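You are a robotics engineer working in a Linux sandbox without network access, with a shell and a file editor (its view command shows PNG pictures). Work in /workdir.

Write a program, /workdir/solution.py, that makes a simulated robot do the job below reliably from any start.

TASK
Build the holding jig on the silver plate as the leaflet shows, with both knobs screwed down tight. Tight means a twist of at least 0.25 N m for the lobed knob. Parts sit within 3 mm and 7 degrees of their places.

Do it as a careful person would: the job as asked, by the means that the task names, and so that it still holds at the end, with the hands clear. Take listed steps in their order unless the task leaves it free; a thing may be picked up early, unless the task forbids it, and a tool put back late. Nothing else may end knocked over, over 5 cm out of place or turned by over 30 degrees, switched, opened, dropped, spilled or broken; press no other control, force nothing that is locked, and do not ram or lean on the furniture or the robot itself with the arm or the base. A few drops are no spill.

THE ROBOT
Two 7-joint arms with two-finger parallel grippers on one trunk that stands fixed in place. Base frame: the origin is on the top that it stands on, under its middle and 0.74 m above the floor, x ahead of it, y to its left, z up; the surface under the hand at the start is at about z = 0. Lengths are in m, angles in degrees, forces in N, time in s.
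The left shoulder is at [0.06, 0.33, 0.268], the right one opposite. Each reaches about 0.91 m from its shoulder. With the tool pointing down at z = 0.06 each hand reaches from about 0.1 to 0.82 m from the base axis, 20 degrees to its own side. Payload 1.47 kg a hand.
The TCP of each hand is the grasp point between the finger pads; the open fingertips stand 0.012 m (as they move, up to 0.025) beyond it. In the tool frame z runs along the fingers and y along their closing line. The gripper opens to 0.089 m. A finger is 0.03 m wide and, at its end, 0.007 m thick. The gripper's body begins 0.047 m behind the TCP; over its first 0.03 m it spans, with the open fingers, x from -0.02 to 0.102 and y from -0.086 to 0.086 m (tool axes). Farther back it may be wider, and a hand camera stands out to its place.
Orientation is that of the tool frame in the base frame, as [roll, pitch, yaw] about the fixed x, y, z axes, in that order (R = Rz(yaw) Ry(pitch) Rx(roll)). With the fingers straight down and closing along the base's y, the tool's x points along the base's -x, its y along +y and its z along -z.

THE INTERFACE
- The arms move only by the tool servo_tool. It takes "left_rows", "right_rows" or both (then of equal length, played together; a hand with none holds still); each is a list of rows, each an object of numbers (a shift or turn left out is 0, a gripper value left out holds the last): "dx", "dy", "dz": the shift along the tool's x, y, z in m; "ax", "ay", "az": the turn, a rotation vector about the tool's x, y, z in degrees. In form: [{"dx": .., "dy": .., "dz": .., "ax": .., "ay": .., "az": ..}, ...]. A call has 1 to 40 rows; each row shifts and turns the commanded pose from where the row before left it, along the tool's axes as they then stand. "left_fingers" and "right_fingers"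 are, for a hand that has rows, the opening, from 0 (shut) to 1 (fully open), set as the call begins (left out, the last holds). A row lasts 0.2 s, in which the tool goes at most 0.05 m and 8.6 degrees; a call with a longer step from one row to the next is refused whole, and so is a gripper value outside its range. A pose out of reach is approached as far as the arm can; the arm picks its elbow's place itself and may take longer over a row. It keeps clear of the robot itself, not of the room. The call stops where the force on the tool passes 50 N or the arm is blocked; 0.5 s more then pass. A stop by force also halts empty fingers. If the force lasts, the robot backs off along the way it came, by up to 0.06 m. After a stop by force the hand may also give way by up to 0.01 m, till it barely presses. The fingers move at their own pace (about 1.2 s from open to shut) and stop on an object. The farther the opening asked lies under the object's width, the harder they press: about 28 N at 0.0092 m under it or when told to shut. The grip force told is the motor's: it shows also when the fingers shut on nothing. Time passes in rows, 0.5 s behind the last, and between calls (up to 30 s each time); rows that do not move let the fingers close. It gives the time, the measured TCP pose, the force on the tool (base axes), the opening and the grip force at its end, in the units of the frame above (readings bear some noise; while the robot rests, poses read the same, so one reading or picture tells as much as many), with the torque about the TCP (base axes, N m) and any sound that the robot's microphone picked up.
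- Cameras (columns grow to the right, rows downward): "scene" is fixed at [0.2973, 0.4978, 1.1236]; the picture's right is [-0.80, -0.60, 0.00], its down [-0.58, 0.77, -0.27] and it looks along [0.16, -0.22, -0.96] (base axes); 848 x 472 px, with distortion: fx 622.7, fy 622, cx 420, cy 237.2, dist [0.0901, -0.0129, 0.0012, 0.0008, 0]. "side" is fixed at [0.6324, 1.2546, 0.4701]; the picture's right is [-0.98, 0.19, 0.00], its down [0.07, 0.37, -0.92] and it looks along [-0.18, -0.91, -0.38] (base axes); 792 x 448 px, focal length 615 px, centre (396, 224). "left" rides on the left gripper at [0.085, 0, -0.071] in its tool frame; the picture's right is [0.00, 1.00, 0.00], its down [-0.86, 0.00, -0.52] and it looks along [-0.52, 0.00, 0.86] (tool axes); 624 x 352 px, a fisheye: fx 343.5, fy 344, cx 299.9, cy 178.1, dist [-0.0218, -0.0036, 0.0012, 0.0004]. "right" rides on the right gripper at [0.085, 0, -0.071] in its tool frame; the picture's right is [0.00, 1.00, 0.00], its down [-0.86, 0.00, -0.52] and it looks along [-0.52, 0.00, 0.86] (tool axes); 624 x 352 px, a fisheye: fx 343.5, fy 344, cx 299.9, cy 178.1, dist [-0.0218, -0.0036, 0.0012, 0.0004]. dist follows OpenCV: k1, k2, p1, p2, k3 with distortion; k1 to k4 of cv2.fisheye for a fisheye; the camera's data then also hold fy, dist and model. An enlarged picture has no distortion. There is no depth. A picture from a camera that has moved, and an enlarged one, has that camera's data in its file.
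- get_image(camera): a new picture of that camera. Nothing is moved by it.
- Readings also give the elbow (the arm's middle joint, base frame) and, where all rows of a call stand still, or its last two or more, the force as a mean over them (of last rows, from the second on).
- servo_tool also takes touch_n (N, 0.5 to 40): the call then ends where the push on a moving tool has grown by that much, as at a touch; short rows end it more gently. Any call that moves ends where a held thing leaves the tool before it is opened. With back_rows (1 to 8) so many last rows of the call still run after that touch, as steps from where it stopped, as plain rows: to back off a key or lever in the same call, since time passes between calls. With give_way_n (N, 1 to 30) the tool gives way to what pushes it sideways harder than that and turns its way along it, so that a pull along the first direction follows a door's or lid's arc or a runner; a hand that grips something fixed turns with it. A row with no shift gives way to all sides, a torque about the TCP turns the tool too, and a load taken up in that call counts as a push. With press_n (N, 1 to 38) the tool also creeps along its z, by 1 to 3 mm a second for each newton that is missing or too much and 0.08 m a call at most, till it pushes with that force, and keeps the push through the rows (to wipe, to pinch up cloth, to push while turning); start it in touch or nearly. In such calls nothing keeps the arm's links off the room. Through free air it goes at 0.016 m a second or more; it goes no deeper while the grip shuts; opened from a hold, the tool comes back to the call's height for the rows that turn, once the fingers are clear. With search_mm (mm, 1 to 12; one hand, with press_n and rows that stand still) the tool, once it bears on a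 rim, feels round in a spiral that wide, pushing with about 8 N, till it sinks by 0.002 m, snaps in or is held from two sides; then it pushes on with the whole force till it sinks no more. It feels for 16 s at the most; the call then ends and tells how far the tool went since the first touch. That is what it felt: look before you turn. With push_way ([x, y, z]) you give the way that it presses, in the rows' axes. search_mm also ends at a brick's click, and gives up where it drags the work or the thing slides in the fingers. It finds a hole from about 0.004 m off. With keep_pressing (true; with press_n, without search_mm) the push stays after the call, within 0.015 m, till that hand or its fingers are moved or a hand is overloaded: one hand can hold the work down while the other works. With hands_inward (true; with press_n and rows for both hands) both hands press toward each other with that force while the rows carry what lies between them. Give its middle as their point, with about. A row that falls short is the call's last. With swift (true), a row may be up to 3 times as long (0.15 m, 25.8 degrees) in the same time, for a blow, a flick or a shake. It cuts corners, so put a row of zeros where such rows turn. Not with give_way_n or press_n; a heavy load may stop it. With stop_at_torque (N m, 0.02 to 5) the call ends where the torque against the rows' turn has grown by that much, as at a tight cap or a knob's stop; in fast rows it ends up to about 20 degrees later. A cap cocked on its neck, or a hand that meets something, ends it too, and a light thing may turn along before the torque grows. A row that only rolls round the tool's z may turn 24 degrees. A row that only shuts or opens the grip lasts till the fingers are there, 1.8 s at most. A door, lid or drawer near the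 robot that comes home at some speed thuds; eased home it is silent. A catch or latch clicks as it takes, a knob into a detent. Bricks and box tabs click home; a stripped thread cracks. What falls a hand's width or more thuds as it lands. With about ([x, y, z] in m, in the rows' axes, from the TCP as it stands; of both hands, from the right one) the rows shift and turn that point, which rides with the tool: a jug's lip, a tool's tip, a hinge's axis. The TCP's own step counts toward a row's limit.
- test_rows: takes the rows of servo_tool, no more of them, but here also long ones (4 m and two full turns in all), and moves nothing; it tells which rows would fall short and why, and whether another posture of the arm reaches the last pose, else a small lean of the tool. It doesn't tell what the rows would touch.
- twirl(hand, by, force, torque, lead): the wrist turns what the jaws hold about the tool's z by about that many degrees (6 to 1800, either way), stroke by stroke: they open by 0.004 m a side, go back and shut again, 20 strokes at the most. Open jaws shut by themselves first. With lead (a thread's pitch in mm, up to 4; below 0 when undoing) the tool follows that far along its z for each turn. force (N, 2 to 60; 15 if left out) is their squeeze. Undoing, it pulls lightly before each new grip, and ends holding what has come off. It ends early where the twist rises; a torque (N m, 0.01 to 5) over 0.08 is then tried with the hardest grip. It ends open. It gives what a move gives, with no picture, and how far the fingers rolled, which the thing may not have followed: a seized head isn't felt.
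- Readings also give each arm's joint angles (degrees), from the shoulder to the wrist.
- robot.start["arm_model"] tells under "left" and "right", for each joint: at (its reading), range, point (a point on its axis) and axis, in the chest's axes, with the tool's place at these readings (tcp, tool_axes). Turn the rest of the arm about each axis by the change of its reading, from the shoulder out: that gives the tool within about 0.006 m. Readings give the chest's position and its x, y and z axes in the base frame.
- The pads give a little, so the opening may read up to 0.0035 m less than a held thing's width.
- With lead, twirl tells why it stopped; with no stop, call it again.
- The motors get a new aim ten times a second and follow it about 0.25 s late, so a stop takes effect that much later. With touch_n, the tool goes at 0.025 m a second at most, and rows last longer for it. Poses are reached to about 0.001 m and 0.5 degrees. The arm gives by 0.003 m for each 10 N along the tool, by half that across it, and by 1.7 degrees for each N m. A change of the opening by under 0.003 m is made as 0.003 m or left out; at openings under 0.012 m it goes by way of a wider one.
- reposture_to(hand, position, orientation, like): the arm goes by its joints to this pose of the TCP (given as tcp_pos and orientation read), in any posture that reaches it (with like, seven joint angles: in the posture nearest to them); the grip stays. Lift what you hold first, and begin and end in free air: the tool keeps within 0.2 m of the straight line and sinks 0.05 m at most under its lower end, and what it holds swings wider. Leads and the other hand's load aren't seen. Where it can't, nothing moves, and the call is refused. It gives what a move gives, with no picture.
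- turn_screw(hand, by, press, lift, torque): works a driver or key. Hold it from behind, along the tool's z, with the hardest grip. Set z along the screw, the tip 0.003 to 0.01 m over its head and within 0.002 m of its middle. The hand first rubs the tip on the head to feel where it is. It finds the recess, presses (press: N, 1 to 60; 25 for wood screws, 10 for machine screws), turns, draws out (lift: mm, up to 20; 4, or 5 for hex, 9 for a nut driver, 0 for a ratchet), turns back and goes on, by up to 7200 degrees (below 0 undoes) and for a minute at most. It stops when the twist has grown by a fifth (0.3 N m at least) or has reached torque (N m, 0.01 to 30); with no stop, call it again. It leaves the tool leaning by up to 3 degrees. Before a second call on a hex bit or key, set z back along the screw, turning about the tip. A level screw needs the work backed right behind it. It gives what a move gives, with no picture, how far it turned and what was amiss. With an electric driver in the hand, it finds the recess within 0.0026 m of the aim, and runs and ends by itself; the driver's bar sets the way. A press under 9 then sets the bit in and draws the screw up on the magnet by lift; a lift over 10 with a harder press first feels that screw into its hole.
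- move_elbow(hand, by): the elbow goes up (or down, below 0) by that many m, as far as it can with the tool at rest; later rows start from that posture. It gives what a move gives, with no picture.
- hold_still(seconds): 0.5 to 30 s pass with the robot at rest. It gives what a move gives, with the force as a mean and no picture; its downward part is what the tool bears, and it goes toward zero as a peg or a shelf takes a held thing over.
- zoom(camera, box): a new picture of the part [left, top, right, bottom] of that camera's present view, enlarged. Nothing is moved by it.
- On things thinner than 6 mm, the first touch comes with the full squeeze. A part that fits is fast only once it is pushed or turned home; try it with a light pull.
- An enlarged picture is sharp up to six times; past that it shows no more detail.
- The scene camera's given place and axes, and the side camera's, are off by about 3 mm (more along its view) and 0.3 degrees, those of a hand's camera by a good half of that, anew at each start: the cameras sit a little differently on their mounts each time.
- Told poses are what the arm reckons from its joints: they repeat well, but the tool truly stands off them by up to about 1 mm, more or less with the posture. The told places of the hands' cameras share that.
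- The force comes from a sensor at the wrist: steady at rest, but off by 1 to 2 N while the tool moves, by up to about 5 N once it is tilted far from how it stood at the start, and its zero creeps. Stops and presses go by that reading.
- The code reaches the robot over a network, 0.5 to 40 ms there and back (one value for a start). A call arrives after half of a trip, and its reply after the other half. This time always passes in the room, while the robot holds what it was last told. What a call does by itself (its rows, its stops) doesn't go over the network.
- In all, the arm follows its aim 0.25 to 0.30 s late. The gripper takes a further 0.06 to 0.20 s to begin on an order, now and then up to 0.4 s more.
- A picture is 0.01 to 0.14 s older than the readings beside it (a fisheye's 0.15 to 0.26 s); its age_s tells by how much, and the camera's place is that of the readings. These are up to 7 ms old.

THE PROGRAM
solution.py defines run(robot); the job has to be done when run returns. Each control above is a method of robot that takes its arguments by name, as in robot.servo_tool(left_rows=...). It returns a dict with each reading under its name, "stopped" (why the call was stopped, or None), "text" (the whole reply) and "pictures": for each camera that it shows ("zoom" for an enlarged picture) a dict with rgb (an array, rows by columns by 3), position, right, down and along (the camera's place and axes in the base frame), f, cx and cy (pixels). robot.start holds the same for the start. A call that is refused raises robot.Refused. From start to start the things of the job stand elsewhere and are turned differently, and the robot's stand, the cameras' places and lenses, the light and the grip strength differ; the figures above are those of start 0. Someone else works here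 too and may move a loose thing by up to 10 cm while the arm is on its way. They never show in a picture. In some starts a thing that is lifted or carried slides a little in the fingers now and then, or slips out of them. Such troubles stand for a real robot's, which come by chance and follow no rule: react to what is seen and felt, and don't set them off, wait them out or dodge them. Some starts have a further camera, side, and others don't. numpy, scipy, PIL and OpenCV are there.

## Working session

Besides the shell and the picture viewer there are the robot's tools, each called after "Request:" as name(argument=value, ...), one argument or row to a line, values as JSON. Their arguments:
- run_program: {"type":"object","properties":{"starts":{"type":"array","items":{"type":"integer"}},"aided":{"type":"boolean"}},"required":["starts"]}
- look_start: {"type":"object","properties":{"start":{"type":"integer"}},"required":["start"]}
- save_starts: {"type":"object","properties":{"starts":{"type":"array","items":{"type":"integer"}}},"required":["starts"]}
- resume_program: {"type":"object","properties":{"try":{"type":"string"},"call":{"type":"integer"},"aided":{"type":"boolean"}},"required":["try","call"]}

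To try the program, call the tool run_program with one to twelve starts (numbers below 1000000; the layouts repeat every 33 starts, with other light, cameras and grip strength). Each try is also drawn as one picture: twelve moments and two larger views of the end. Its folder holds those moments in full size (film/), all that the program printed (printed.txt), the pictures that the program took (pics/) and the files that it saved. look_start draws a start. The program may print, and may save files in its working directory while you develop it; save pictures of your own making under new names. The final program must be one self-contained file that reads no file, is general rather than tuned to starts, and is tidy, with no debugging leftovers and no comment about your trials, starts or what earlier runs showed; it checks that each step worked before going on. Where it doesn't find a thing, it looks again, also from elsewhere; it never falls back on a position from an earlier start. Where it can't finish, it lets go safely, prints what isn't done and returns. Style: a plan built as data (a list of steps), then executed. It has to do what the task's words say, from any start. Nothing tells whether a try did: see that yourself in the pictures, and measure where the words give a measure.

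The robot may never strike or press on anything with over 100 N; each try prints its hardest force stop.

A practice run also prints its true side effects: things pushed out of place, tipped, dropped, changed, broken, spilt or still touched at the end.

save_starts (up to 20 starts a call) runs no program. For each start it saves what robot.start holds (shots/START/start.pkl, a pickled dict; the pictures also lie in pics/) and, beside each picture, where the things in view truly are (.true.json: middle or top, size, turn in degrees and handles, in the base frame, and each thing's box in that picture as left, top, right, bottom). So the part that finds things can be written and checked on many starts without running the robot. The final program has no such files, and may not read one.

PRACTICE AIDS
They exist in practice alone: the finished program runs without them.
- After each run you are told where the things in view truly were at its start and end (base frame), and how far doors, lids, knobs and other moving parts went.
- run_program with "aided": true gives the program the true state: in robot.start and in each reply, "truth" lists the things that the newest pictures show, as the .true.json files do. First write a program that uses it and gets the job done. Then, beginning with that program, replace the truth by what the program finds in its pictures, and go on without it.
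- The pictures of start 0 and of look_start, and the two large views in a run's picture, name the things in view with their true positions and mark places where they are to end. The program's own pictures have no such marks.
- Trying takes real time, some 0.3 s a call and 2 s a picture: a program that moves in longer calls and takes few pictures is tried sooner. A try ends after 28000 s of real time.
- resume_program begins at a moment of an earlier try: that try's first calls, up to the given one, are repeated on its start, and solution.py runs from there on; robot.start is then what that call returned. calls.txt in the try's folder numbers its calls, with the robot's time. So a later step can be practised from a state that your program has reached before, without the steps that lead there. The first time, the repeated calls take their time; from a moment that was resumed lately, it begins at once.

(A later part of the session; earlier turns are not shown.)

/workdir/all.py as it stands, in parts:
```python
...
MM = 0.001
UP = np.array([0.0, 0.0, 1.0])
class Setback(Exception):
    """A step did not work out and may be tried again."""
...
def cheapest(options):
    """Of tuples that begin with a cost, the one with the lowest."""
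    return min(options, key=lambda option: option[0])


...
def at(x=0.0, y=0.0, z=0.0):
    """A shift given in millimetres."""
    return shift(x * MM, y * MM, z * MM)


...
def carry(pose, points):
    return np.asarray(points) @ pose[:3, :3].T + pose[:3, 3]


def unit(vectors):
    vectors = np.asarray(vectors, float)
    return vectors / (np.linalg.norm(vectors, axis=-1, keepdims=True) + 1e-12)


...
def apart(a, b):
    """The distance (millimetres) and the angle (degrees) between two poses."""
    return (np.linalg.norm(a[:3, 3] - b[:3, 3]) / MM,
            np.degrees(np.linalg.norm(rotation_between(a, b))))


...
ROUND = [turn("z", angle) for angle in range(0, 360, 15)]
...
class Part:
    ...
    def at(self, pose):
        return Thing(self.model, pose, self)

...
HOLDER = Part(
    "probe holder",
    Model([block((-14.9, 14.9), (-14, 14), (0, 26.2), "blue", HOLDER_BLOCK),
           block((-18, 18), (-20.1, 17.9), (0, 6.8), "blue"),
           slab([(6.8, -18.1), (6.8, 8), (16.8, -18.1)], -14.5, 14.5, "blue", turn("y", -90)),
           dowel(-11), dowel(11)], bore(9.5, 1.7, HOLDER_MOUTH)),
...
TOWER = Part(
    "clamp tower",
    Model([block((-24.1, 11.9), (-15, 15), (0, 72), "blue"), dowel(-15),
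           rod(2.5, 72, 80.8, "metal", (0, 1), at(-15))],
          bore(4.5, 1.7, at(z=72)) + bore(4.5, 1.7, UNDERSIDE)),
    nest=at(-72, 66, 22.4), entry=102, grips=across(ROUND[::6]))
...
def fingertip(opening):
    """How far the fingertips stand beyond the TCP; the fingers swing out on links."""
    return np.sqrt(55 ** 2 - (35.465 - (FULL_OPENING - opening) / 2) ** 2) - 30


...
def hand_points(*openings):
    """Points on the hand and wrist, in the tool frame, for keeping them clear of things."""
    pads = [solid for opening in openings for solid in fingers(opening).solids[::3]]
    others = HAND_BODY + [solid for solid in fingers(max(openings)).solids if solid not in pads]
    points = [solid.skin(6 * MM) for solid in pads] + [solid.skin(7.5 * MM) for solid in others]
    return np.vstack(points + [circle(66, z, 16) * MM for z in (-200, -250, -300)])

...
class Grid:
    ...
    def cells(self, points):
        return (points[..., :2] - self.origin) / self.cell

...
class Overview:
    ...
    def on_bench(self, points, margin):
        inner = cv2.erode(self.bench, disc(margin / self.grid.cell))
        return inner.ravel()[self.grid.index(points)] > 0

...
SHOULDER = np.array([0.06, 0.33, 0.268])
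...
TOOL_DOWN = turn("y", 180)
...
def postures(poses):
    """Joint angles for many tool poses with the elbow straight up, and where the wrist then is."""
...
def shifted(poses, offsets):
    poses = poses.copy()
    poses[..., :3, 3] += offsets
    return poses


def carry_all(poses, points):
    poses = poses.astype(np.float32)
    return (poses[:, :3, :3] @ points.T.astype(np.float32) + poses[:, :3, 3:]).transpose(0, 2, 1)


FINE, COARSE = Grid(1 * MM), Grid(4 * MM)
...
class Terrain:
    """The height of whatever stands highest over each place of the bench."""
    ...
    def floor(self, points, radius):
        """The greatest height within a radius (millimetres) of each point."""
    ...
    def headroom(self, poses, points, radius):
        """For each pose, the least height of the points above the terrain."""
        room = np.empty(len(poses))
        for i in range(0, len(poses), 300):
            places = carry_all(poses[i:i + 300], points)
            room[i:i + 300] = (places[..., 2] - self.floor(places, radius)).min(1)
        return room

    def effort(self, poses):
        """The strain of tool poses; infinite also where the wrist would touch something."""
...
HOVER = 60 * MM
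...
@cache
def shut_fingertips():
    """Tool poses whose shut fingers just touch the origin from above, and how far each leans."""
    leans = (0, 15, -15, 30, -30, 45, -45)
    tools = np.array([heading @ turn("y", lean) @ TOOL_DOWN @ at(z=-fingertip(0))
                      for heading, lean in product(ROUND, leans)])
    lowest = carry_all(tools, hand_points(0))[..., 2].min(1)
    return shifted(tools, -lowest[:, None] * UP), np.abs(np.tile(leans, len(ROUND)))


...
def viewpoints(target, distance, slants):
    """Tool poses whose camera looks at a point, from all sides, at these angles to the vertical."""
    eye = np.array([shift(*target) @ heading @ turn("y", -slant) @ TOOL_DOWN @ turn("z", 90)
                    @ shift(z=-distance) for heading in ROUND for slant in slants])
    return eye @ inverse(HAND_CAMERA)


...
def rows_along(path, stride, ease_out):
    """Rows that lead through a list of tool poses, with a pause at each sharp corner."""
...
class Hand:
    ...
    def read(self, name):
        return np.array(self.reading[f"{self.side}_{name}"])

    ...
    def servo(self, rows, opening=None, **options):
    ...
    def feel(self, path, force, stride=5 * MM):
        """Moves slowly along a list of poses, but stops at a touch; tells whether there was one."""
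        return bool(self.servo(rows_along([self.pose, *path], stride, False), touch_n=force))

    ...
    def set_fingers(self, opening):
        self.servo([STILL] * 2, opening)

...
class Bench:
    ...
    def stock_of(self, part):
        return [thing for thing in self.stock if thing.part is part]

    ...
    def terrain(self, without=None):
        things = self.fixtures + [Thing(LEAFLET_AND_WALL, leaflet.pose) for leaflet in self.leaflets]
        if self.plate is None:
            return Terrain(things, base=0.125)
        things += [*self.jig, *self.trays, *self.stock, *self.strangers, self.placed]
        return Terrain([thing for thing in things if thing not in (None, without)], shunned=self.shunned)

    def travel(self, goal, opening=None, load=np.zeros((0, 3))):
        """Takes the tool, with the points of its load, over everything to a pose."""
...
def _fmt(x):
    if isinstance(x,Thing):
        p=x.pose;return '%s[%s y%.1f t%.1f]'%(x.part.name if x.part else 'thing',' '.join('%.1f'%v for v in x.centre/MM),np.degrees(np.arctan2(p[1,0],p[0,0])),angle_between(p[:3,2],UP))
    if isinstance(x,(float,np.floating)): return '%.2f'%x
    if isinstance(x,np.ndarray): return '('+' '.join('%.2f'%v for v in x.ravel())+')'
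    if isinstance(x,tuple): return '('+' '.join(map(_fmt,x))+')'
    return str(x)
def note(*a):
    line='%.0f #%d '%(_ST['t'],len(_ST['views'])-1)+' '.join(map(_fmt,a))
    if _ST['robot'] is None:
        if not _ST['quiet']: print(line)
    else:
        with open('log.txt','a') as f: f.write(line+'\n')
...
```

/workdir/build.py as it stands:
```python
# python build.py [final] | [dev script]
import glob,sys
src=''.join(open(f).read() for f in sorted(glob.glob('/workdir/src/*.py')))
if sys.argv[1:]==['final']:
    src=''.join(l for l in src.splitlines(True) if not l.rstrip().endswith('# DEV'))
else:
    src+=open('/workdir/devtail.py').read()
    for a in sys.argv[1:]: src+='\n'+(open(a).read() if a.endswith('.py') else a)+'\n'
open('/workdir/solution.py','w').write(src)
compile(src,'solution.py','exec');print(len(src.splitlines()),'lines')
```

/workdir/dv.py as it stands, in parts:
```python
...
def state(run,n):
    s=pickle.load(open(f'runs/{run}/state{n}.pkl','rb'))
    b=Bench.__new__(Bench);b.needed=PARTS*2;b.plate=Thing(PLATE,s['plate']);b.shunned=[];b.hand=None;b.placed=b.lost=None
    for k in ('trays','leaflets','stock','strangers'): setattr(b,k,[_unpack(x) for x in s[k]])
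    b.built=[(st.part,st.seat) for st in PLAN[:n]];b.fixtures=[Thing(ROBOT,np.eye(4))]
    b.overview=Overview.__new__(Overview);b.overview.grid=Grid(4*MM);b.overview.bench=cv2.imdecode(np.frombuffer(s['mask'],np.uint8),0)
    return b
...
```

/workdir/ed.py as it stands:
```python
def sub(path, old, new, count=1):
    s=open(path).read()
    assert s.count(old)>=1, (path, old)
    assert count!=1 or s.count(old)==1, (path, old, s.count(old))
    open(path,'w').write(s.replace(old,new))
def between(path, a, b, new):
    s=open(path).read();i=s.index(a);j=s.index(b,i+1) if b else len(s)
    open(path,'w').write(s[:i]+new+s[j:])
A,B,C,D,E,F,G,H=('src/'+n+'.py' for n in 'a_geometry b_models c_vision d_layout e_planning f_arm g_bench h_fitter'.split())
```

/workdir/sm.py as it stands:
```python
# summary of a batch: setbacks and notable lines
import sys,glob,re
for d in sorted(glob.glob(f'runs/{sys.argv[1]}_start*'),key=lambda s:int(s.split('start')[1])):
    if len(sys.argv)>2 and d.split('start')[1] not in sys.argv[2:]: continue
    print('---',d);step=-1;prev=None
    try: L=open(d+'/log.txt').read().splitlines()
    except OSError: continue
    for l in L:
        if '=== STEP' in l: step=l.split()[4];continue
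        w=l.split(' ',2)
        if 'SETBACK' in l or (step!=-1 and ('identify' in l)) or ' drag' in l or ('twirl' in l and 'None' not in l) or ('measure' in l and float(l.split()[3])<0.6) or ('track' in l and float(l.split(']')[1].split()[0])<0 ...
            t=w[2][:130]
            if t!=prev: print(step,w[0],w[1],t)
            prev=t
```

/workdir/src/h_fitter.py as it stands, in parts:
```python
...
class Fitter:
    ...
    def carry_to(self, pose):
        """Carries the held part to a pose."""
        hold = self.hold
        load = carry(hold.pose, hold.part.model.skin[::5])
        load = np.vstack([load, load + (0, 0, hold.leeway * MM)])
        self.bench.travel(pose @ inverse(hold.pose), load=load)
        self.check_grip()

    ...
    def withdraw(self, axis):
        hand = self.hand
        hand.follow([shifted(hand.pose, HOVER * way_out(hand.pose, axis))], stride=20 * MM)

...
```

```bash
cd /workdir && cat > e1.py <<'EOF'
from ed import *
between(E,'def plan_drag(','def viewpoints(','''@dataclass
class Drag:
    """A way to draw a part along the bench with the fingertips."""
    start: np.ndarray  # of the tool
    pull: np.ndarray
    opening: int       # open fingers pinch the part; shut ones hook it from behind
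    on_top: bool       # or else they bear on its top


def plan_drag(thing, terrain, overview):
    """The best way to draw a part that cannot be grasped properly out into the open."""
    middle = carry(thing.pose, thing.part.centre_of_mass)
    skin, alone = carry(thing.pose, thing.model.skin), Terrain([thing])
    low, top = skin[:, 2].min() + 3 * MM, alone.floor(middle[None], 5)[0]
    tips, leans = shut_fingertips()
    options, stages = [], np.linspace(0, 1, 6)
    for heading, length in product(ROUND, (0.04, 0.07, 0.12)):
        way = heading[:3, 0]
        end = (middle + length * way)[None]
        cost = 20 * length + 20 * ~overview.on_bench(end, 0.04)[0]
        cost += 40 * max(abs(np.linalg.norm((end[0] - SHOULDER)[:2]) - 0.48) - 0.15, 0)
        for stage in stages:
            overlap = terrain.floor(skin + stage * length * way, 0) > skin[:, 2] + 2 * MM
            cost += 40 * overlap.mean()
        cost += 2 * sum(terrain.floor(end, radius)[0] > low for radius in (20, 30, 45, 60, 80))
        rear = ((middle - skin) @ way).max()
        manners = [(85, 0, False, 0), (0, rear + 0.02, False, 4), (0, rear + 0.04, False, 5),
                   (0, 0, True, 12)]
        for opening, behind, on_top, price in manners:
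            starts = shifted(tips, np.r_[(middle - behind * way)[:2], top if on_top else low])
            pull = (length + max(behind - rear - 0.01, 0)) * way
            costs = terrain.effort(starts) + terrain.effort(shifted(starts, pull)) + leans / 15
            checks = [] if on_top else [(alone, 0, hand_points(opening))]
            checks += [(terrain, stage, hand_points(opening // 2, opening)) for stage in stages]
            for obstacles, stage, points in checks:
                left = np.flatnonzero(np.isfinite(costs))
                room = obstacles.headroom(shifted(starts[left], stage * pull), points[::2], 3)
                costs[left[room < 2 * MM]] = np.inf
            drag = Drag(starts[costs.argmin()], pull, opening, on_top)
            options.append((cost + price + costs.min(), drag))
    cost, drag = cheapest(options)
    if np.isinf(cost):
        raise Setback(f"the {thing.part.name} lies out of reach")
    return drag


''')
between(H,'    def drag(self, thing):','    def carry_to(','''    def drag(self, thing):
        """Draws a part out into the open with the fingertips."""
        bench, hand = self.bench, self.hand
        drag = plan_drag(thing, bench.terrain(without=thing), bench.overview)
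        bench.travel(shifted(drag.start, HOVER * UP), drag.opening)
        bench.stock.remove(thing)
        bench.shunned.append(drag.start)
        bench.lost, idle = thing, hand.read("force")[2]
        heights = (0.055, -0.008 if drag.on_top else 0)
        hand.feel([shifted(drag.start, height * UP) for height in heights], 2, 3 * MM)
        for _ in range(4 if drag.on_top else 0):
            if hand.read("force")[2] < idle + 4:
                hand.servo(rows_along([hand.pose, shifted(hand.pose, -MM * UP)], MM, False))
        if drag.opening and apart(hand.pose, drag.start)[0] < 3:
            hand.set_fingers(0)
        note("drag", drag.opening, drag.on_top, hand.gap, hand.read("force"), drag.pull / MM)  # DEV
        hand.feel([shifted(hand.pose, drag.pull)], 12)
        thing.pose = shifted(thing.pose, drag.pull if drag.opening else drag.pull / 2)
        note("dragged", hand.gap, hand.read("force"), thing)  # DEV
        if drag.opening:
            hand.set_fingers(drag.opening)
        else:
            hand.feel([shifted(hand.pose, 0.01 * (UP - unit(drag.pull)))], 12)
        self.withdraw(UP)

''')
EOF
python e1.py && cat > t.py <<'EOF'
exec(open('dv.py').read())
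for r in (45,50,52):
    b=state(f'016_start{r}',9)
    th=b.stock_of(HOLDER)[0]
    t=time.time()
    d=plan_drag(th,b.terrain(without=th),b.overview)
    print(r,_fmt(th),d.opening,d.on_top,d.pull,d.start[:3,3],d.start[:3,2],d.start[:3,1],postures(d.start[None])[0],time.time()-t)
EOF
python t.py
```

```text
45 probe holder[832.8 420.6 15.6 y33.2 t110.3] 85 False [-0.07 -0.02  0.  ] [0.82 0.41 0.03] [ 0.35  0.35 -0.87] [ 0.71 -0.71  0.  ] [[ -2.34  62.34   0.    62.15 -33.83  37.49  66.6 ]] 1.221816062927246
50 probe holder[837.8 429.8 17.2 y29.0 t109.9] 85 False [-0.07  0.    0.  ] [0.83 0.44 0.03] [ 0.43 -0.25 -0.87] [-0.5  -0.87  0.  ] [[-11.44  63.47   0.    60.    32.69  37.79 -64.3 ]] 1.132962703704834
52 probe holder[804.5 533.1 16.4 y-169.1 t109.9] 0 False [0.04 0.02 0.  ] [0.76 0.5  0.03] [ 0.35  0.35 -0.87] [ 0.71 -0.71  0.  ] [[-12.21  50.02   0.    84.96 -40.64  24.57  67.13]] 1.071317195892334
```

```bash
cd /workdir && cat > t.py <<'EOF'
exec(open('dv.py').read())
ims=[]
for r in (45,50,52):
    b=state(f'016_start{r}',9)
    th=b.stock_of(HOLDER)[0]
    T=b.terrain()
    im=cv2.applyColorMap(np.clip(T.heights/0.08*255,0,255).astype(np.uint8),cv2.COLORMAP_JET)
    bench=cv2.resize(b.overview.bench,im.shape[1::-1],interpolation=0)
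    im[bench==0]//=2
    c=FINE.cells(th.centre).astype(int)
    ims.append(im[c[1]-250:c[1]+250,c[0]-330:c[0]+170][::-1])
cv2.imwrite('v/far.png',np.hstack(ims))
EOF
python t.py
```

```text
(no output)
```

View /workdir/v/far.png

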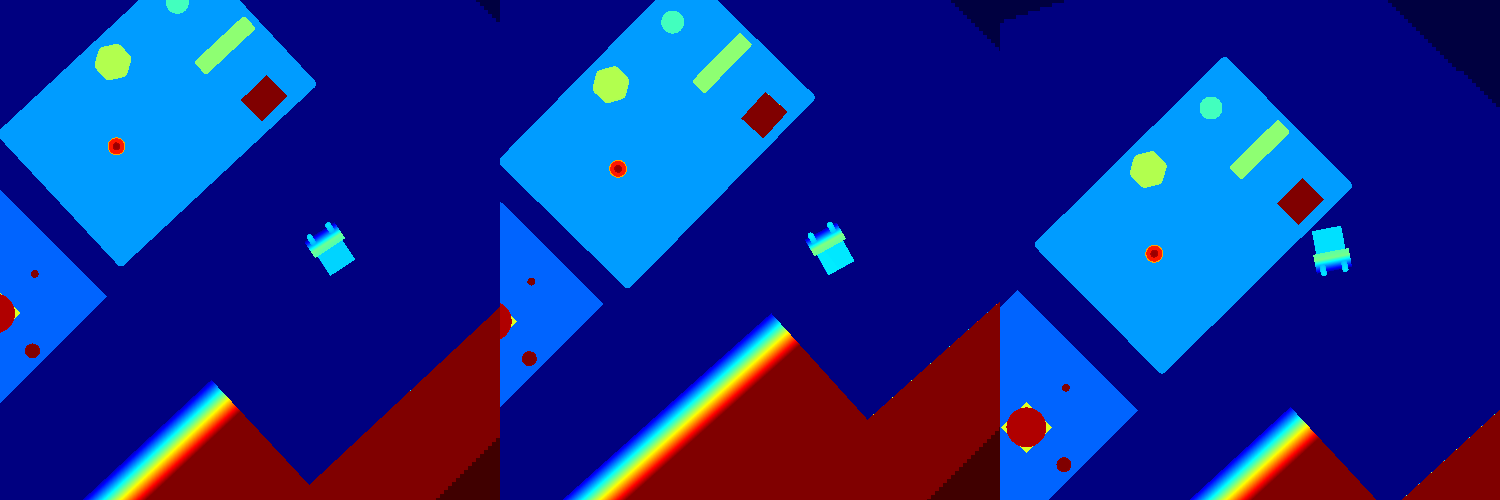

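```bash
cd /workdir && cat > e1.py <<'EOF'
from ed import *
between(E,'@dataclass\nclass Drag:','def viewpoints(','''def drag_ways(thing, terrain, overview):
    """Shifts that would bring a part out into the open, each after its cost."""
    skin = carry(thing.pose, thing.model.skin)
    for heading, length in product(ROUND, (0.04, 0.07, 0.12)):
        way = length * heading[:3, 0]
        end = (thing.centre + way)[None]
        cost = 20 * length + 20 * ~overview.on_bench(end, 0.04)[0]
        cost += 60 * max(abs(np.linalg.norm((end[0] - SHOULDER)[:2]) - 0.48) - 0.15, 0)
        for stage in STAGES:
            cost += 40 * np.mean(terrain.floor(skin + stage * way, 0) > skin[:, 2] + 2 * MM)
        for radius in (20, 30, 45, 60, 80):
            cost += 2 * (terrain.floor(end, radius)[0] > skin[:, 2].min() + 3 * MM)
        yield cost, way


def plan_drag(thing, terrain, overview):
    """How to draw a part along the bench: pinched anyhow, or hooked with the shut fingertips.

    Gives the tool's first pose, its shift from there, and the fingers' opening on the way in.
    """
    middle, alone = carry(thing.pose, thing.part.centre_of_mass) * (1, 1, 0), Terrain([thing])
    tips, leans = shut_fingertips()
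    manners = [(85, 0), (60, 0)] + [(0, behind) for behind in (0, 0.015, 0.03, 0.045)]
    best = (np.inf,)
    for (cost, way), (opening, behind) in product(drag_ways(thing, terrain, overview), manners):
        if cost > best[0]:
            continue
        starts, pull = shifted(tips, middle - behind * unit(way)), way + behind / 2 * unit(way)
        points = hand_points(opening // 2, opening)[::2]
        room = [terrain.headroom(shifted(starts, stage * pull), points, 3) for stage in STAGES]
        room.append(alone.headroom(starts, hand_points(opening), 3))
        starts[:, 2, 3] += 2.5 * MM - np.min(room, axis=0)
        passed = [shifted(starts, stage * pull) for stage in STAGES[:1 if opening else None]]
        bite = -np.min([alone.headroom(poses, FINGERTIPS, 0) for poses in passed], axis=0) / MM
        costs = cost + terrain.effort(starts) + terrain.effort(shifted(starts, pull)) + leans / 15
        costs += np.where(bite > 2, 30 / np.maximum(bite, 2), np.inf) + (0 if opening else 4)
        best = cheapest([best, (costs.min(), starts[costs.argmin()], pull, opening)])
    if np.isinf(best[0]):
        raise Setback(f"the {thing.part.name} lies out of reach")
    return best[1:]


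''')
sub(E,'''@cache
def shut_fingertips():''','''STAGES = np.linspace(0, 1, 6)
FINGERTIPS = np.array([(x, 0, fingertip(0) - back) for x in (-8, 0, 8) for back in (0, 8)]) * MM


@cache
def shut_fingertips():''')
sub(E,'''@ TOOL_DOWN @ at(z=-fingertip(0))
                      for heading, lean in product(ROUND, leans)])
    lowest = carry_all(tools, hand_points(0))[..., 2].min(1)
    return shifted(tools, -lowest[:, None] * UP), np.abs(np.tile(leans, len(ROUND)))''','''@ TOOL_DOWN @ at(z=-fingertip(0))
                      for heading, lean in product(ROUND, leans)])
    return tools, np.abs(np.tile(leans, len(ROUND)))''')
sub(E,'Tool poses whose shut fingers just touch the origin from above, and how far each leans.','Tool poses whose shut fingers end at the origin, and how far each leans.')
sub(E,'points = hand_points(opening // 2, opening)[::2]','points = hand_points(0, opening // 2, opening)[::2]')
between(H,'    def drag(self, thing):','    def carry_to(','''    def drag(self, thing):
        """Draws a part out into the open with the fingertips."""
        bench, hand = self.bench, self.hand
        start, pull, opening = plan_drag(thing, bench.terrain(without=thing), bench.overview)
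        bench.travel(shifted(start, HOVER * UP), opening)
        bench.stock.remove(thing)
        bench.shunned.append(start)
        bench.lost = thing
        hand.feel([shifted(start, (HOVER - 4 * MM) * UP), start], 3)
        if apart(hand.pose, start)[0] < 3:
            hand.set_fingers(0)
            note("drag", opening, hand.gap, hand.read("force"), start[:3, 3] / MM, pull / MM)  # DEV
            hand.feel([shifted(start, pull)], 12)
            thing.pose = shifted(thing.pose, (hand.pose - start)[:3, 3])
            note("dragged", hand.gap, hand.read("force"), thing)  # DEV
            if opening:
                hand.set_fingers(opening)
            else:
                hand.feel([shifted(hand.pose, 0.01 * (UP - unit(pull)))], 12)
        self.withdraw(UP)

''')
EOF
python e1.py && cat > t.py <<'EOF'
exec(open('dv.py').read())
for r in (45,50,52):
    b=state(f'016_start{r}',9)
    th=b.stock_of(HOLDER)[0]
    t=time.time()
    s,p,o=plan_drag(th,b.terrain(without=th),b.overview)
    print(r,_fmt(th),o,p*1000,s[:3,3]*1000,carry(s,FINGERTIPS[2])*1000,s[:3,2],s[:3,1],postures(s[None])[0],time.time()-t)
EOF
python t.py
```

```text
45 probe holder[832.8 420.6 15.6 y33.2 t110.3] 85 [-67.61 -18.12   0.  ] [822.7  425.94  29.63] [833.21 419.87   8.61] [ 0.43 -0.25 -0.87] [-0.5  -0.87  0.  ] [[-10.63  61.69   0.    63.41  33.58  36.06 -64.84]] 3.2811214923858643
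50 probe holder[837.8 429.8 17.2 y29.0 t109.9] 85 [-70.   0.   0.] [827.66 435.15  29.63] [838.17 429.08   8.61] [ 0.43 -0.25 -0.87] [-0.5  -0.87  0.  ] [[-11.44  63.56   0.    59.97  32.73  37.74 -64.34]] 3.732008695602417
52 probe holder[804.5 533.1 16.4 y-169.1 t109.9] 85 [-18.12 -67.61   0.  ] [795.79 519.01  48.85] [804.37 533.87  31.69] [ 0.35  0.61 -0.71] [ 0.87 -0.5   0.  ] [[ -7.97  57.55   0.    70.42 -62.54  38.92  98.43]] 4.190267086029053
```

```bash
cd /workdir && python build.py "_ST['skip']=set(range(8));_ST['stop']=10" && python lint.py | tail -5
```

```text
2352 lines
unused local at_rest in poses_over
unused local ties in track
unused local pad in check_hold
unused local downward in check_hold
53 long lines 
```

Request:
run_program(
  starts=[45,50,52,78,83,85],
  aided=true,
)

```text
start 45: the program ran to its end; ended at 303 s after 111 calls; force stops 0; side effects: none; picture: runs/017_start45/film.png
truly, at the start (base frame, m): jig plate middle [0.454, 0.338, 0.06], turned -135.0 degrees; riser block middle [0.692, 0.384, 0.021], turned -9.0 degrees; load cell middle [0.666, 0.567, 0.029], turned -137.0 degrees; rest pad middle [0.552, 0.548, 0.029], turned -137.0 degrees; probe holder middle [0.834, 0.421, 0.017], turned 33.0 degrees; touch probe middle [0.619, 0.524, 0.041], turned -137.0 degrees; stop post middle [0.576, 0.483, 0.047], turned -137.0 degrees; clamp tower middle [0.768, 0.571, 0.057], turned -137.0 degrees; clamp arm middle [0.728, 0.625, 0.032], turned -137.0 degrees; brass washer middle [0.68, 0.668, 0.032], turned -137.0 degrees; riser block middle [0.34, 0.018, 0.021], turned -49.0 degrees; load cell middle [0.305, -0.023, 0.016], turned -160.0 degrees; rest pad middle [0.124, 0.11, 0.029], turned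 -129.0 degrees; probe holder middle [0.277, 0.093, 0.037], turned -129.0 degrees; touch probe middle [0.194, 0.095, 0.041], turned -129.0 degrees; stop post middle [0.156, 0.048, 0.047], turned -129.0 degrees
truly, at the end (base frame, m): jig plate middle [0.454, 0.338, 0.06], turned -135.0 degrees; riser block middle [0.692, 0.384, 0.021], turned -9.0 degrees; load cell middle [0.666, 0.567, 0.029], turned -137.0 degrees; rest pad middle [0.552, 0.548, 0.029], turned -137.0 degrees; probe holder middle [0.382, 0.348, 0.033], turned -135.0 degrees; touch probe middle [0.619, 0.524, 0.041], turned -137.0 degrees; stop post middle [0.576, 0.483, 0.047], turned -137.0 degrees; clamp tower middle [0.768, 0.571, 0.057], turned -137.0 degrees; clamp arm middle [0.728, 0.625, 0.032], turned -137.0 degrees; brass washer middle [0.68, 0.668, 0.032], turned -137.0 degrees; riser block middle [0.34, 0.018, 0.021], turned -49.0 degrees; load cell middle [0.305, -0.023, 0.016], turned -160.0 degrees; rest pad middle [0.124, 0.11, 0.029], turned -129.0 degrees; probe holder middle [0.444, 0.41, 0.033], turned -135.0 degrees; touch probe middle [0.194, 0.095, 0.041], turned -129.0 degrees; stop post middle [0.156, 0.048, 0.047], turned -129.0 degrees
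Stopped: dev stop.
Not done: left touch probe, right touch probe, left clamp tower, right clamp tower, left clamp arm, right clamp arm, left brass washer, right brass washer, left lobed knob, right lobed knob

start 50: the program ran to its end; ended at 354 s after 133 calls; force stops 0; side effects: none; picture: runs/017_start50/film.png
truly, at the start (base frame, m): jig plate middle [0.454, 0.338, 0.06], turned -135.0 degrees; riser block middle [0.644, 0.437, 0.032], turned -135.0 degrees; load cell middle [0.717, 0.406, 0.016], turned -4.0 degrees; rest pad middle [0.556, 0.53, 0.029], turned -135.0 degrees; probe holder middle [0.837, 0.428, 0.017], turned 29.0 degrees; touch probe middle [0.624, 0.508, 0.041], turned -135.0 degrees; stop post middle [0.582, 0.465, 0.047], turned -135.0 degrees; clamp tower middle [0.77, 0.562, 0.057], turned -135.0 degrees; clamp arm middle [0.729, 0.614, 0.032], turned -135.0 degrees; brass washer middle [0.679, 0.655, 0.032], turned -135.0 degrees; riser block middle [0.269, -0.07, 0.021], turned -114.0 degrees; load cell middle [0.289, -0.009, 0.016], turned -27.0 degrees; rest pad middle [0.115, 0.104, 0.029], turned -133.0 degrees; probe holder middle [0.267, 0.078, 0.037], turned -133.0 degrees; touch probe middle [0.185, 0.085, 0.041], turned -133.0 degrees; stop post middle [0.144, 0.041, 0.047], turned -133.0 degrees
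truly, at the end (base frame, m): jig plate middle [0.454, 0.338, 0.06], turned -135.0 degrees; riser block middle [0.644, 0.437, 0.032], turned -135.0 degrees; load cell middle [0.717, 0.406, 0.016], turned -4.0 degrees; rest pad middle [0.556, 0.53, 0.029], turned -135.0 degrees; probe holder middle [0.382, 0.348, 0.033], turned -135.0 degrees; touch probe middle [0.624, 0.508, 0.041], turned -135.0 degrees; stop post middle [0.582, 0.465, 0.047], turned -135.0 degrees; clamp tower middle [0.77, 0.562, 0.057], turned -135.0 degrees; clamp arm middle [0.729, 0.614, 0.032], turned -135.0 degrees; brass washer middle [0.679, 0.655, 0.032], turned -135.0 degrees; riser block middle [0.269, -0.07, 0.021], turned -114.0 degrees; load cell middle [0.289, -0.009, 0.016], turned -27.0 degrees; rest pad middle [0.115, 0.104, 0.029], turned -133.0 degrees; probe holder middle [0.444, 0.41, 0.033], turned -135.0 degrees; touch probe middle [0.185, 0.085, 0.041], turned -133.0 degrees; stop post middle [0.144, 0.041, 0.047], turned -133.0 degrees
Stopped: dev stop.
Not done: left touch probe, right touch probe, left clamp tower, right clamp tower, left clamp arm, right clamp arm, left brass washer, right brass washer, left lobed knob, right lobed knob

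start 52: the program ran to its end; ended at 400 s after 139 calls; force stops 0; side effects: none; picture: runs/017_start52/film.png
truly, at the start (base frame, m): jig plate middle [0.454, 0.338, 0.06], turned -135.0 degrees; riser block middle [0.766, 0.412, 0.021], turned 122.0 degrees; load cell middle [0.699, 0.379, 0.016], turned 178.0 degrees; rest pad middle [0.56, 0.551, 0.029], turned -135.0 degrees; probe holder middle [0.804, 0.533, 0.017], turned -169.0 degrees; touch probe middle [0.628, 0.529, 0.041], turned -135.0 degrees; stop post middle [0.585, 0.487, 0.047], turned -135.0 degrees; clamp tower middle [0.775, 0.581, 0.057], turned -135.0 degrees; clamp arm middle [0.734, 0.633, 0.032], turned -135.0 degrees; brass washer middle [0.685, 0.675, 0.032], turned -135.0 degrees; riser block middle [0.195, 0.008, 0.032], turned -138.0 degrees; load cell middle [0.251, -0.063, 0.016], turned 72.0 degrees; rest pad middle [0.113, 0.107, 0.029], turned -138.0 degrees; probe holder middle [0.384, -0.003, 0.017], turned 77.0 degrees; touch probe middle [0.18, 0.081, 0.041], turned -138.0 degrees; stop post middle [0.135, 0.041, 0.047], turned -138.0 degrees
truly, at the end (base frame, m): jig plate middle [0.454, 0.338, 0.06], turned -135.0 degrees; riser block middle [0.766, 0.412, 0.021], turned 122.0 degrees; load cell middle [0.699, 0.379, 0.016], turned 178.0 degrees; rest pad middle [0.562, 0.55, 0.029], turned -134.0 degrees; probe holder middle [0.382, 0.347, 0.033], turned -135.0 degrees; touch probe middle [0.631, 0.529, 0.041], turned -134.0 degrees; stop post middle [0.589, 0.486, 0.047], turned -134.0 degrees; clamp tower middle [0.78, 0.582, 0.057], turned -117.0 degrees; clamp arm middle [0.735, 0.635, 0.032], turned -134.0 degrees; brass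 washer middle [0.685, 0.675, 0.032], turned -134.0 degrees; riser block middle [0.195, 0.008, 0.032], turned -138.0 degrees; load cell middle [0.251, -0.063, 0.016], turned 72.0 degrees; rest pad middle [0.113, 0.107, 0.029], turned -138.0 degrees; probe holder middle [0.444, 0.41, 0.033], turned -135.0 degrees; touch probe middle [0.18, 0.081, 0.041], turned -138.0 degrees; stop post middle [0.135, 0.041, 0.047], turned -138.0 degrees
Stopped: dev stop.
Not done: left touch probe, right touch probe, left clamp tower, right clamp tower, left clamp arm, right clamp arm, left brass washer, right brass washer, left lobed knob, right lobed knob

start 78: the program ran to its end; ended at 271 s after 100 calls; force stops 0; side effects: none; picture: runs/017_start78/film.png
truly, at the start (base frame, m): jig plate middle [0.454, 0.338, 0.06], turned -135.0 degrees; riser block middle [0.692, 0.384, 0.021], turned -9.0 degrees; load cell middle [0.666, 0.567, 0.029], turned -137.0 degrees; rest pad middle [0.552, 0.548, 0.029], turned -137.0 degrees; probe holder middle [0.834, 0.421, 0.017], turned 33.0 degrees; touch probe middle [0.619, 0.524, 0.041], turned -137.0 degrees; stop post middle [0.576, 0.483, 0.047], turned -137.0 degrees; clamp tower middle [0.768, 0.571, 0.057], turned -137.0 degrees; clamp arm middle [0.728, 0.625, 0.032], turned -137.0 degrees; brass washer middle [0.68, 0.668, 0.032], turned -137.0 degrees; riser block middle [0.34, 0.018, 0.021], turned -49.0 degrees; load cell middle [0.305, -0.023, 0.016], turned -160.0 degrees; rest pad middle [0.124, 0.11, 0.029], turned -129.0 degrees; probe holder middle [0.277, 0.093, 0.037], turned -129.0 degrees; touch probe middle [0.194, 0.095, 0.041], turned -129.0 degrees; stop post middle [0.156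, 0.048, 0.047], turned -129.0 degrees
truly, at the end (base frame, m): jig plate middle [0.454, 0.338, 0.06], turned -135.0 degrees; riser block middle [0.692, 0.384, 0.021], turned -9.0 degrees; load cell middle [0.666, 0.567, 0.029], turned -137.0 degrees; rest pad middle [0.552, 0.548, 0.029], turned -137.0 degrees; probe holder middle [0.382, 0.348, 0.033], turned -135.0 degrees; touch probe middle [0.619, 0.524, 0.041], turned -137.0 degrees; stop post middle [0.576, 0.483, 0.047], turned -137.0 degrees; clamp tower middle [0.768, 0.571, 0.057], turned -137.0 degrees; clamp arm middle [0.728, 0.625, 0.032], turned -137.0 degrees; brass washer middle [0.68, 0.668, 0.032], turned -137.0 degrees; riser block middle [0.34, 0.018, 0.021], turned -49.0 degrees; load cell middle [0.305, -0.023, 0.016], turned -160.0 degrees; rest pad middle [0.124, 0.11, 0.029], turned -129.0 degrees; probe holder middle [0.444, 0.41, 0.033], turned -135.0 degrees; touch probe middle [0.194, 0.095, 0.041], turned -129.0 degrees; stop post middle [0.156, 0.048, 0.047], turned -129.0 degrees
Stopped: dev stop.
Not done: left touch probe, right touch probe, left clamp tower, right clamp tower, left clamp arm, right clamp arm, left brass washer, right brass washer, left lobed knob, right lobed knob

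start 83: the program ran to its end; ended at 261 s after 98 calls; force stops 0; side effects: none; picture: runs/017_start83/film.png
truly, at the start (base frame, m): jig plate middle [0.454, 0.338, 0.06], turned -135.0 degrees; riser block middle [0.644, 0.437, 0.032], turned -135.0 degrees; load cell middle [0.717, 0.406, 0.016], turned -4.0 degrees; rest pad middle [0.556, 0.53, 0.029], turned -135.0 degrees; probe holder middle [0.837, 0.428, 0.017], turned 29.0 degrees; touch probe middle [0.624, 0.508, 0.041], turned -135.0 degrees; stop post middle [0.582, 0.465, 0.047], turned -135.0 degrees; clamp tower middle [0.77, 0.562, 0.057], turned -135.0 degrees; clamp arm middle [0.729, 0.614, 0.032], turned -135.0 degrees; brass washer middle [0.679, 0.655, 0.032], turned -135.0 degrees; riser block middle [0.269, -0.07, 0.021], turned -114.0 degrees; load cell middle [0.289, -0.009, 0.016], turned -27.0 degrees; rest pad middle [0.115, 0.104, 0.029], turned -133.0 degrees; probe holder middle [0.267, 0.078, 0.037], turned -133.0 degrees; touch probe middle [0.185, 0.085, 0.041], turned -133.0 degrees; stop post middle [0.144, 0.041, 0.047], turned -133.0 degrees
truly, at the end (base frame, m): jig plate middle [0.454, 0.338, 0.06], turned -135.0 degrees; riser block middle [0.644, 0.437, 0.032], turned -135.0 degrees; load cell middle [0.717, 0.406, 0.016], turned -4.0 degrees; rest pad middle [0.556, 0.53, 0.029], turned -135.0 degrees; probe holder middle [0.382, 0.348, 0.033], turned -135.0 degrees; touch probe middle [0.624, 0.508, 0.041], turned -135.0 degrees; stop post middle [0.582, 0.465, 0.047], turned -135.0 degrees; clamp tower middle [0.77, 0.562, 0.057], turned -135.0 degrees; clamp arm middle [0.729, 0.614, 0.032], turned -135.0 degrees; brass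 washer middle [0.679, 0.655, 0.032], turned -135.0 degrees; riser block middle [0.269, -0.07, 0.021], turned -114.0 degrees; load cell middle [0.289, -0.009, 0.016], turned -27.0 degrees; rest pad middle [0.115, 0.104, 0.029], turned -133.0 degrees; probe holder middle [0.444, 0.41, 0.033], turned -135.0 degrees; touch probe middle [0.185, 0.085, 0.041], turned -133.0 degrees; stop post middle [0.144, 0.041, 0.047], turned -133.0 degrees
Stopped: dev stop.
Not done: left touch probe, right touch probe, left clamp tower, right clamp tower, left clamp arm, right clamp arm, left brass washer, right brass washer, left lobed knob, right lobed knob

start 85: the program ran to its end; ended at 391 s after 143 calls; force stops 0; side effects: none; picture: runs/017_start85/film.png
truly, at the start (base frame, m): jig plate middle [0.454, 0.338, 0.06], turned -135.0 degrees; riser block middle [0.766, 0.412, 0.021], turned 122.0 degrees; load cell middle [0.699, 0.379, 0.016], turned 178.0 degrees; rest pad middle [0.56, 0.551, 0.029], turned -135.0 degrees; probe holder middle [0.804, 0.533, 0.017], turned -169.0 degrees; touch probe middle [0.628, 0.529, 0.041], turned -135.0 degrees; stop post middle [0.585, 0.487, 0.047], turned -135.0 degrees; clamp tower middle [0.775, 0.581, 0.057], turned -135.0 degrees; clamp arm middle [0.734, 0.633, 0.032], turned -135.0 degrees; brass washer middle [0.685, 0.675, 0.032], turned -135.0 degrees; riser block middle [0.195, 0.008, 0.032], turned -138.0 degrees; load cell middle [0.251, -0.063, 0.016], turned 72.0 degrees; rest pad middle [0.113, 0.107, 0.029], turned -138.0 degrees; probe holder middle [0.384, -0.003, 0.017], turned 77.0 degrees; touch probe middle [0.18, 0.081, 0.041], turned -138.0 degrees; stop post middle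 [0.135, 0.041, 0.047], turned -138.0 degrees
truly, at the end (base frame, m): jig plate middle [0.454, 0.338, 0.06], turned -135.0 degrees; riser block middle [0.766, 0.412, 0.021], turned 122.0 degrees; load cell middle [0.699, 0.379, 0.016], turned 178.0 degrees; rest pad middle [0.564, 0.548, 0.029], turned -134.0 degrees; probe holder middle [0.382, 0.348, 0.033], turned -135.0 degrees; touch probe middle [0.632, 0.528, 0.041], turned -134.0 degrees; stop post middle [0.591, 0.484, 0.047], turned -134.0 degrees; clamp tower middle [0.781, 0.582, 0.057], turned -118.0 degrees; clamp arm middle [0.736, 0.634, 0.032], turned -134.0 degrees; brass washer middle [0.686, 0.675, 0.032], turned -134.0 degrees; riser block middle [0.195, 0.008, 0.032], turned -138.0 degrees; load cell middle [0.251, -0.063, 0.016], turned 72.0 degrees; rest pad middle [0.113, 0.107, 0.029], turned -138.0 degrees; probe holder middle [0.444, 0.41, 0.033], turned -134.0 degrees; touch probe middle [0.18, 0.081, 0.041], turned -138.0 degrees; stop post middle [0.135, 0.041, 0.047], turned -138.0 degrees
Stopped: dev stop.
Not done: left touch probe, right touch probe, left clamp tower, right clamp tower, left clamp arm, right clamp arm, left brass washer, right brass washer, left lobed knob, right lobed knob
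```

```bash
cd /workdir && python sm.py 017
```

```text
--- runs/017_start45
9 167 #21 drag 85 36.90 (-0.20 0.60 2.30) (823.01 426.09 29.63) (-40.00 0.00 0.00)
9 170 #21 dragged 36.90 (1.30 1.20 3.60) probe holder[793.8 421.3 16.5 y33.2 t109.9]
9 174 #21 SETBACK probe holder the probe holder lies where it cannot be grasped
9 200 #23 identify 2 probe holder[793.8 413.3 16.5 y40.5 t109.1] 0.50
9 200 #23 identify 2 probe holder[797.9 414.2 15.4 y53.8 t110.0] 0.83
9 223 #25 laid probe holder[446.5 645.0 16.7 y30.0 t110.0] 0.86 0.20
9 250 #27 laid probe holder[446.1 644.6 22.8 y-120.2 t30.6] 0.94 0.84
--- runs/017_start50
8 147 #16 SETBACK probe holder the move was stopped in row 10 (left hand): the held thing left the tool; the commanded pose is now the measu
8 169 #18 identify 2 probe holder[450.8 174.6 91.1 y-139.4 t2.3] 0.35
8 169 #18 identify 2 probe holder[439.4 154.5 16.8 y43.0 t95.7] 0.79
8 196 #21 laid probe holder[477.6 596.2 17.2 y120.1 t95.1] 0.64 0.55
9 241 #24 drag 85 36.30 (0.70 -0.70 0.80) (827.35 435.12 29.63) (-40.00 0.00 0.00)
9 244 #24 dragged 36.30 (1.10 -0.70 3.10) probe holder[796.7 429.6 18.1 y29.3 t110.1]
9 248 #24 SETBACK probe holder the probe holder lies where it cannot be grasped
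9 264 #26 identify 2 probe holder[802.6 423.6 15.7 y53.6 t110.3] 0.93
9 286 #28 laid probe holder[478.6 595.6 16.7 y29.8 t110.0] 1.19 0.28
9 314 #30 laid probe holder[476.7 595.9 22.8 y30.0 t30.6] 0.27 0.56
--- runs/017_start52
8 178 #17 laid probe holder[443.6 632.2 22.8 y30.0 t30.6] 2.78 9.60
9 236 #20 drag 85 38.40 (0.50 -3.00 4.00) (795.66 519.41 43.66) (10.35 -38.64 0.00)
9 238 #20 dragged 35.90 (-1.90 0.30 6.40) probe holder[814.5 498.4 18.5 y-169.1 t110.0]
9 243 #20 SETBACK probe holder the probe holder lies where it cannot be grasped
9 265 #22 identify 2 probe holder[813.7 510.9 16.7 y175.7 t110.2] 0.81
9 279 #22 drag 60 49.20 (0.00 0.20 0.30) (805.18 503.16 36.13) (-28.28 -28.28 0.00)
9 281 #22 dragged 49.20 (0.50 0.80 3.00) probe holder[785.6 483.1 17.4 y175.7 t110.2]
9 284 #22 SETBACK probe holder the probe holder lies where it cannot be grasped
9 308 #24 identify 2 probe holder[783.4 482.0 16.4 y169.0 t110.3] 0.80
9 336 #26 laid probe holder[446.7 628.1 16.7 y59.7 t110.0] 0.48 0.32
9 360 #28 laid probe holder[446.2 627.6 22.8 y-120.0 t30.6] 1.11 0.76
--- runs/017_start78
9 141 #16 drag 85 36.30 (-0.50 -0.20 0.10) (823.56 426.32 29.63) (-40.00 0.00 0.00)
9 143 #16 dragged 36.30 (1.00 0.90 2.00) probe holder[794.1 421.1 17.1 y33.5 t110.0]
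9 147 #16 SETBACK probe holder the probe holder lies where it cannot be grasped
9 173 #18 identify 2 probe holder[797.6 415.0 17.7 y44.4 t109.6] 0.49
9 173 #18 identify 2 probe holder[801.0 415.0 16.0 y56.6 t110.1] 0.87
9 203 #20 laid probe holder[446.7 643.9 16.7 y29.8 t110.0] 0.66 0.22
9 233 #22 laid probe holder[446.1 643.9 22.8 y-120.0 t30.6] 1.11 0.85
--- runs/017_start83
9 134 #16 drag 85 36.40 (-0.50 -0.40 2.30) (826.29 432.20 29.63) (-40.00 0.00 0.00)
9 137 #16 dragged 36.40 (0.50 -0.70 3.10) probe holder[796.4 426.0 17.0 y29.4 t110.1]
9 140 #16 SETBACK probe holder the probe holder lies where it cannot be grasped
9 166 #18 identify 2 probe holder[801.2 417.3 17.5 y39.7 t108.4] 0.46
9 166 #18 identify 2 probe holder[803.3 418.8 16.6 y55.5 t109.4] 0.79
9 199 #20 laid probe holder[461.2 629.0 16.7 y-149.8 t110.0] 0.26 0.15
9 226 #22 laid probe holder[462.5 628.6 22.8 y-150.1 t30.6] 1.65 1.07
--- runs/017_start85
8 142 #18 laid probe holder[375.5 -32.0 22.8 y120.0 t30.6] 6.31 18.92
8 169 #20 identify 2 probe holder[375.1 -32.3 22.4 y119.4 t30.4] 0.80
9 216 #23 drag 85 38.00 (0.40 -2.00 4.20) (796.01 519.62 43.66) (10.35 -38.64 0.00)
9 218 #23 dragged 36.40 (-0.50 2.00 5.80) probe holder[813.5 500.1 19.0 y-169.0 t109.9]
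9 222 #23 SETBACK probe holder the probe holder lies where it cannot be grasped
9 248 #25 identify 2 probe holder[809.6 506.0 19.1 y179.7 t109.2] 0.47
9 248 #25 identify 2 probe holder[812.7 509.2 16.7 y172.3 t110.0] 0.78
9 267 #25 drag 60 36.40 (1.10 0.20 0.30) (804.25 501.48 35.95) (-28.28 -28.28 0.00)
9 270 #25 dragged 36.40 (0.80 1.10 2.40) probe holder[784.7 481.0 17.4 y172.3 t110.0]
9 273 #25 SETBACK probe holder the probe holder lies where it cannot be grasped
9 298 #27 identify 2 probe holder[785.1 488.0 19.6 y69.9 t106.8] 0.42
9 298 #27 identify 2 probe holder[789.4 488.6 17.1 y140.6 t109.8] 0.82
9 326 #29 laid probe holder[381.1 -27.7 16.7 y-29.9 t110.0] 0.42 0.05
9 350 #31 laid probe holder[381.9 -27.3 22.8 y120.0 t30.6] 0.95 0.55
```

```bash
cd /workdir && grep -n -A8 "^23[0-9]\.[0-9]" runs/017_start52/moves.txt | cut -c1-260 | head -20; cat > t.py <<'EOF'
exec(open('dv.py').read())
b=state(f'017_start52',9)
th=b.stock_of(HOLDER)[0]
T=b.terrain(without=th)
s,p,o=plan_drag(th,T,b.overview)
print(s[:3,3]*1000,p,o,s[:3,1],s[:3,2])
for g in range(85,-1,-5):
    print(g,[round(T.headroom(shifted(s,k*p)[None],hand_points(g),2)[0]*1000,1) for k in STAGES])
tw=min(b.stock_of(TOWER),key=lambda t:np.linalg.norm(t.centre-th.centre))
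print(carry(tw.pose,tw.model.solids[0].rings[0])*1000)
EOF
python t.py
```

```text
53:230.3 servo_tool {'left_rows': 25, 'left_fingers': 0.96} -> [0.795, 0.5206, 0.1031] F[-0.2, 0.0, 0.3] M[0.03, -0.05, 0.0] gap84.7 q[-20, 54, 22, 71, -76, 51, 97] left joints allow a turn about the tool's z of: [270.0, -80.0]
54:233.5 servo_tool {'left_rows': 13, 'touch_n': 3} -> [0.7956, 0.5194, 0.0439] F[-0.3, 0.0, 0.4] M[0.0, -0.06, -0.01] gap84.7 q[-19, 60, 18, 69, -78, 47, 102] left joints allow a turn about the tool's z of: [270.0, -70.0]
55:235.5 servo_tool {'left_rows': 2, 'left_fingers': 0.0} -> [0.7976, 0.5166, 0.0469] F[0.5, -3.0, 4.0] M[0.02, -0.02, -0.03] gap38.4 q[-19, 60, 18, 69, -78, 47, 102] left joints allow a turn about the tool's z of: [270.0, -70.0]
56:238.4 servo_tool {'left_rows': 9, 'touch_n': 12} -> [0.8058, 0.4843, 0.0457] F[-1.9, 0.3, 6.4] M[0.09, -0.08, 0.04] gap35.9 q[-15, 61, 18, 66, -77, 51, 102] left joints allow a turn about the tool's z of: [270.0, -70.0]
57-240.6 servo_tool {'left_rows': 2, 'left_fingers': 0.96} -> [0.8055, 0.4841, 0.0451] F[-0.1, 0.1, 0.4] M[0.01, -0.04, 0.0] gap84.7 q[-15, 61, 18, 66, -77, 51, 103] left joints allow a turn about the tool's z of: [270.0, -70.0]
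58-242.6 servo_tool {'left_rows': 7} -> [0.805, 0.4838, 0.101] F[-0.3, 0.0, 0.3] M[0.03, -0.06, -0.01] gap84.7 q[-15, 56, 20, 68, -73, 53, 98] left joints allow a turn about the tool's z of: [270.0, -80.0]
59-244.3 servo_tool {'left_rows': 6, 'touch_n': 15} -> [0.805, 0.4836, 0.1196] F[-0.3, -0.1, 0.4] M[0.03, -0.05, -0.02] gap84.7 q[-15, 54, 20, 68, -72, 54, 96] left joints allow a turn about the tool's z of: [270.0, -80.0]
60-250.6 servo_tool {'left_rows': 28, 'left_fingers': 1.0} -> [-0.0305, 0.8437, 0.3493] F[-0.4, -0.1, 0.2] M[0.02, -0.06, 0.0] gap88.7 q[-92, 9, -9, 86, 2, 85, -1] left joints allow a turn about the tool's z of: [170.0, -180.0]
61-256.9 servo_tool {'left_rows': 26, 'left_fingers': 1.0} -> [0.7389, 0.5535, 0.1388] F[-0.1, 0.1, 0.0] M[0.01, -0.04, 0.0] gap88.7 q[-32, 47, 16, 69, 4, 54, 125] left joints allow a turn about the tool's z of: [320.0, -60.0]
62-265.2 servo_tool {'left_rows': 38, 'left_fingers': 1.0} -> [0.7717, 0.4345, 0.139] F[-0.3, -0.2, 0.2] M[0.05, -0.06, 0.01] gap88.7 q[-26, 55, 42, 62, -54, 69, -102] left joints allow a turn about the tool's z of: [70.0, -290.0]
63-272.6 servo_tool {'left_rows': 9, 'left_fingers': 0.68} -> [0.8061, 0.503, 0.0965] F[-0.1, -0.1, 0.3] M[0.05, -0.03, 0.02] gap59.7 q[-32, 60, 39, 66, -67, 50, -111] left joints allow a turn about the tool's z of: [60.0, -330.0]
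64-273.8 move_elbow {'hand': 'left', 'by': 0.2} -> [0.8058, 0.5032, 0.0964] F[-0.2, -0.1, 0.4] M[0.03, -0.04, 0.01] gap59.7 q[-22, 55, 20, 68, -49, 42, -116] left hand out of reach, approached as far as the arm can: row 1
[795.66 519.41  43.66] [ 0.01 -0.04  0.  ] 85 [ 0.87 -0.5   0.  ] [ 0.35  0.61 -0.71]
85 [np.float64(3.0), np.float64(3.0), np.float64(3.0), np.float64(10.6), np.float64(16.5), np.float64(11.7)]
80 [np.float64(1.1), np.float64(1.1), np.float64(1.1), np.float64(11.6), np.float64(16.5), np.float64(11.7)]
75 [np.float64(-51.6), np.float64(1.1), np.float64(8.2), np.float64(16.5), np.float64(16.5), np.float64(11.7)]
70 [np.float64(-54.0), np.float64(-0.5), np.float64(7.2), np.float64(16.5), np.float64(16.5), np.float64(11.7)]
65 [np.float64(-56.3), np.float64(-1.9), np.float64(6.3), np.float64(16.5), np.float64(16.5), np.float64(11.7)]
60 [np.float64(-54.2), np.float64(0.5), np.float64(16.5), np.float64(16.5), np.float64(16.5), np.float64(11.7)]
55 [np.float64(-2.8), np.float64(4.8), np.float64(16.5), np.float64(16.5), np.float64(16.5), np.float64(11.7)]
50 [np.float64(-3.4), np.float64(4.2), np.float64(16.5), np.float64(16.5), np.float64(16.5), np.float64(11.7)]
45 [np.float64(-3.3), np.float64(10.4), np.float64(16.5), np.float64(16.5), np.float64(16.5), np.float64(11.7)]
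40 [np.float64(3.3), np.float64(16.5), np.float64(16.5), np.float64(16.5), np.float64(16.5), np.float64(11.7)]
35 [np.float64(3.0), np.float64(16.5), np.float64(16.5), np.float64(16.5), np.float64(16.5), np.float64(11.7)]
30 [np.float64(9.5), np.float64(16.5), np.float64(16.5), np.float64(16.5), np.float64(16.5), np.float64(11.7)]
25 [np.float64(16.5), np.float64(16.5), np.float64(16.5), np.float64(16.5), np.float64(16.5), np.float64(11.7)]
20 [np.float64(16.5), np.float64(16.5), np.float64(16.5), np.float64(16.5), np.float64(16.5), np.float64(11.7)]
15 [np.float64(16.5), np.float64(16.5), np.float64(16.5), np.float64(16.5), np.float64(16.5), np.float64(11.7)]
10 [np.float64(16.5), np.float64(16.5), np.float64(16.5), np.float64(16.5), np.float64(16.5), np.float64(11.7)]
5 [np.float64(16.5), np.float64(16.5), np.float64(16.5), np.float64(16.5), np.float64(16.5), np.float64(11.7)]
0 [np.float64(16.5), np.float64(16.5), np.float64(16.5), np.float64(16.5), np.float64(16.5), np.float64(11.7)]
[[772.6  558.2   22.16]
 [797.86 583.85  22.17]
 [776.49 604.9   22.17]
 [751.23 579.25  22.16]]
```

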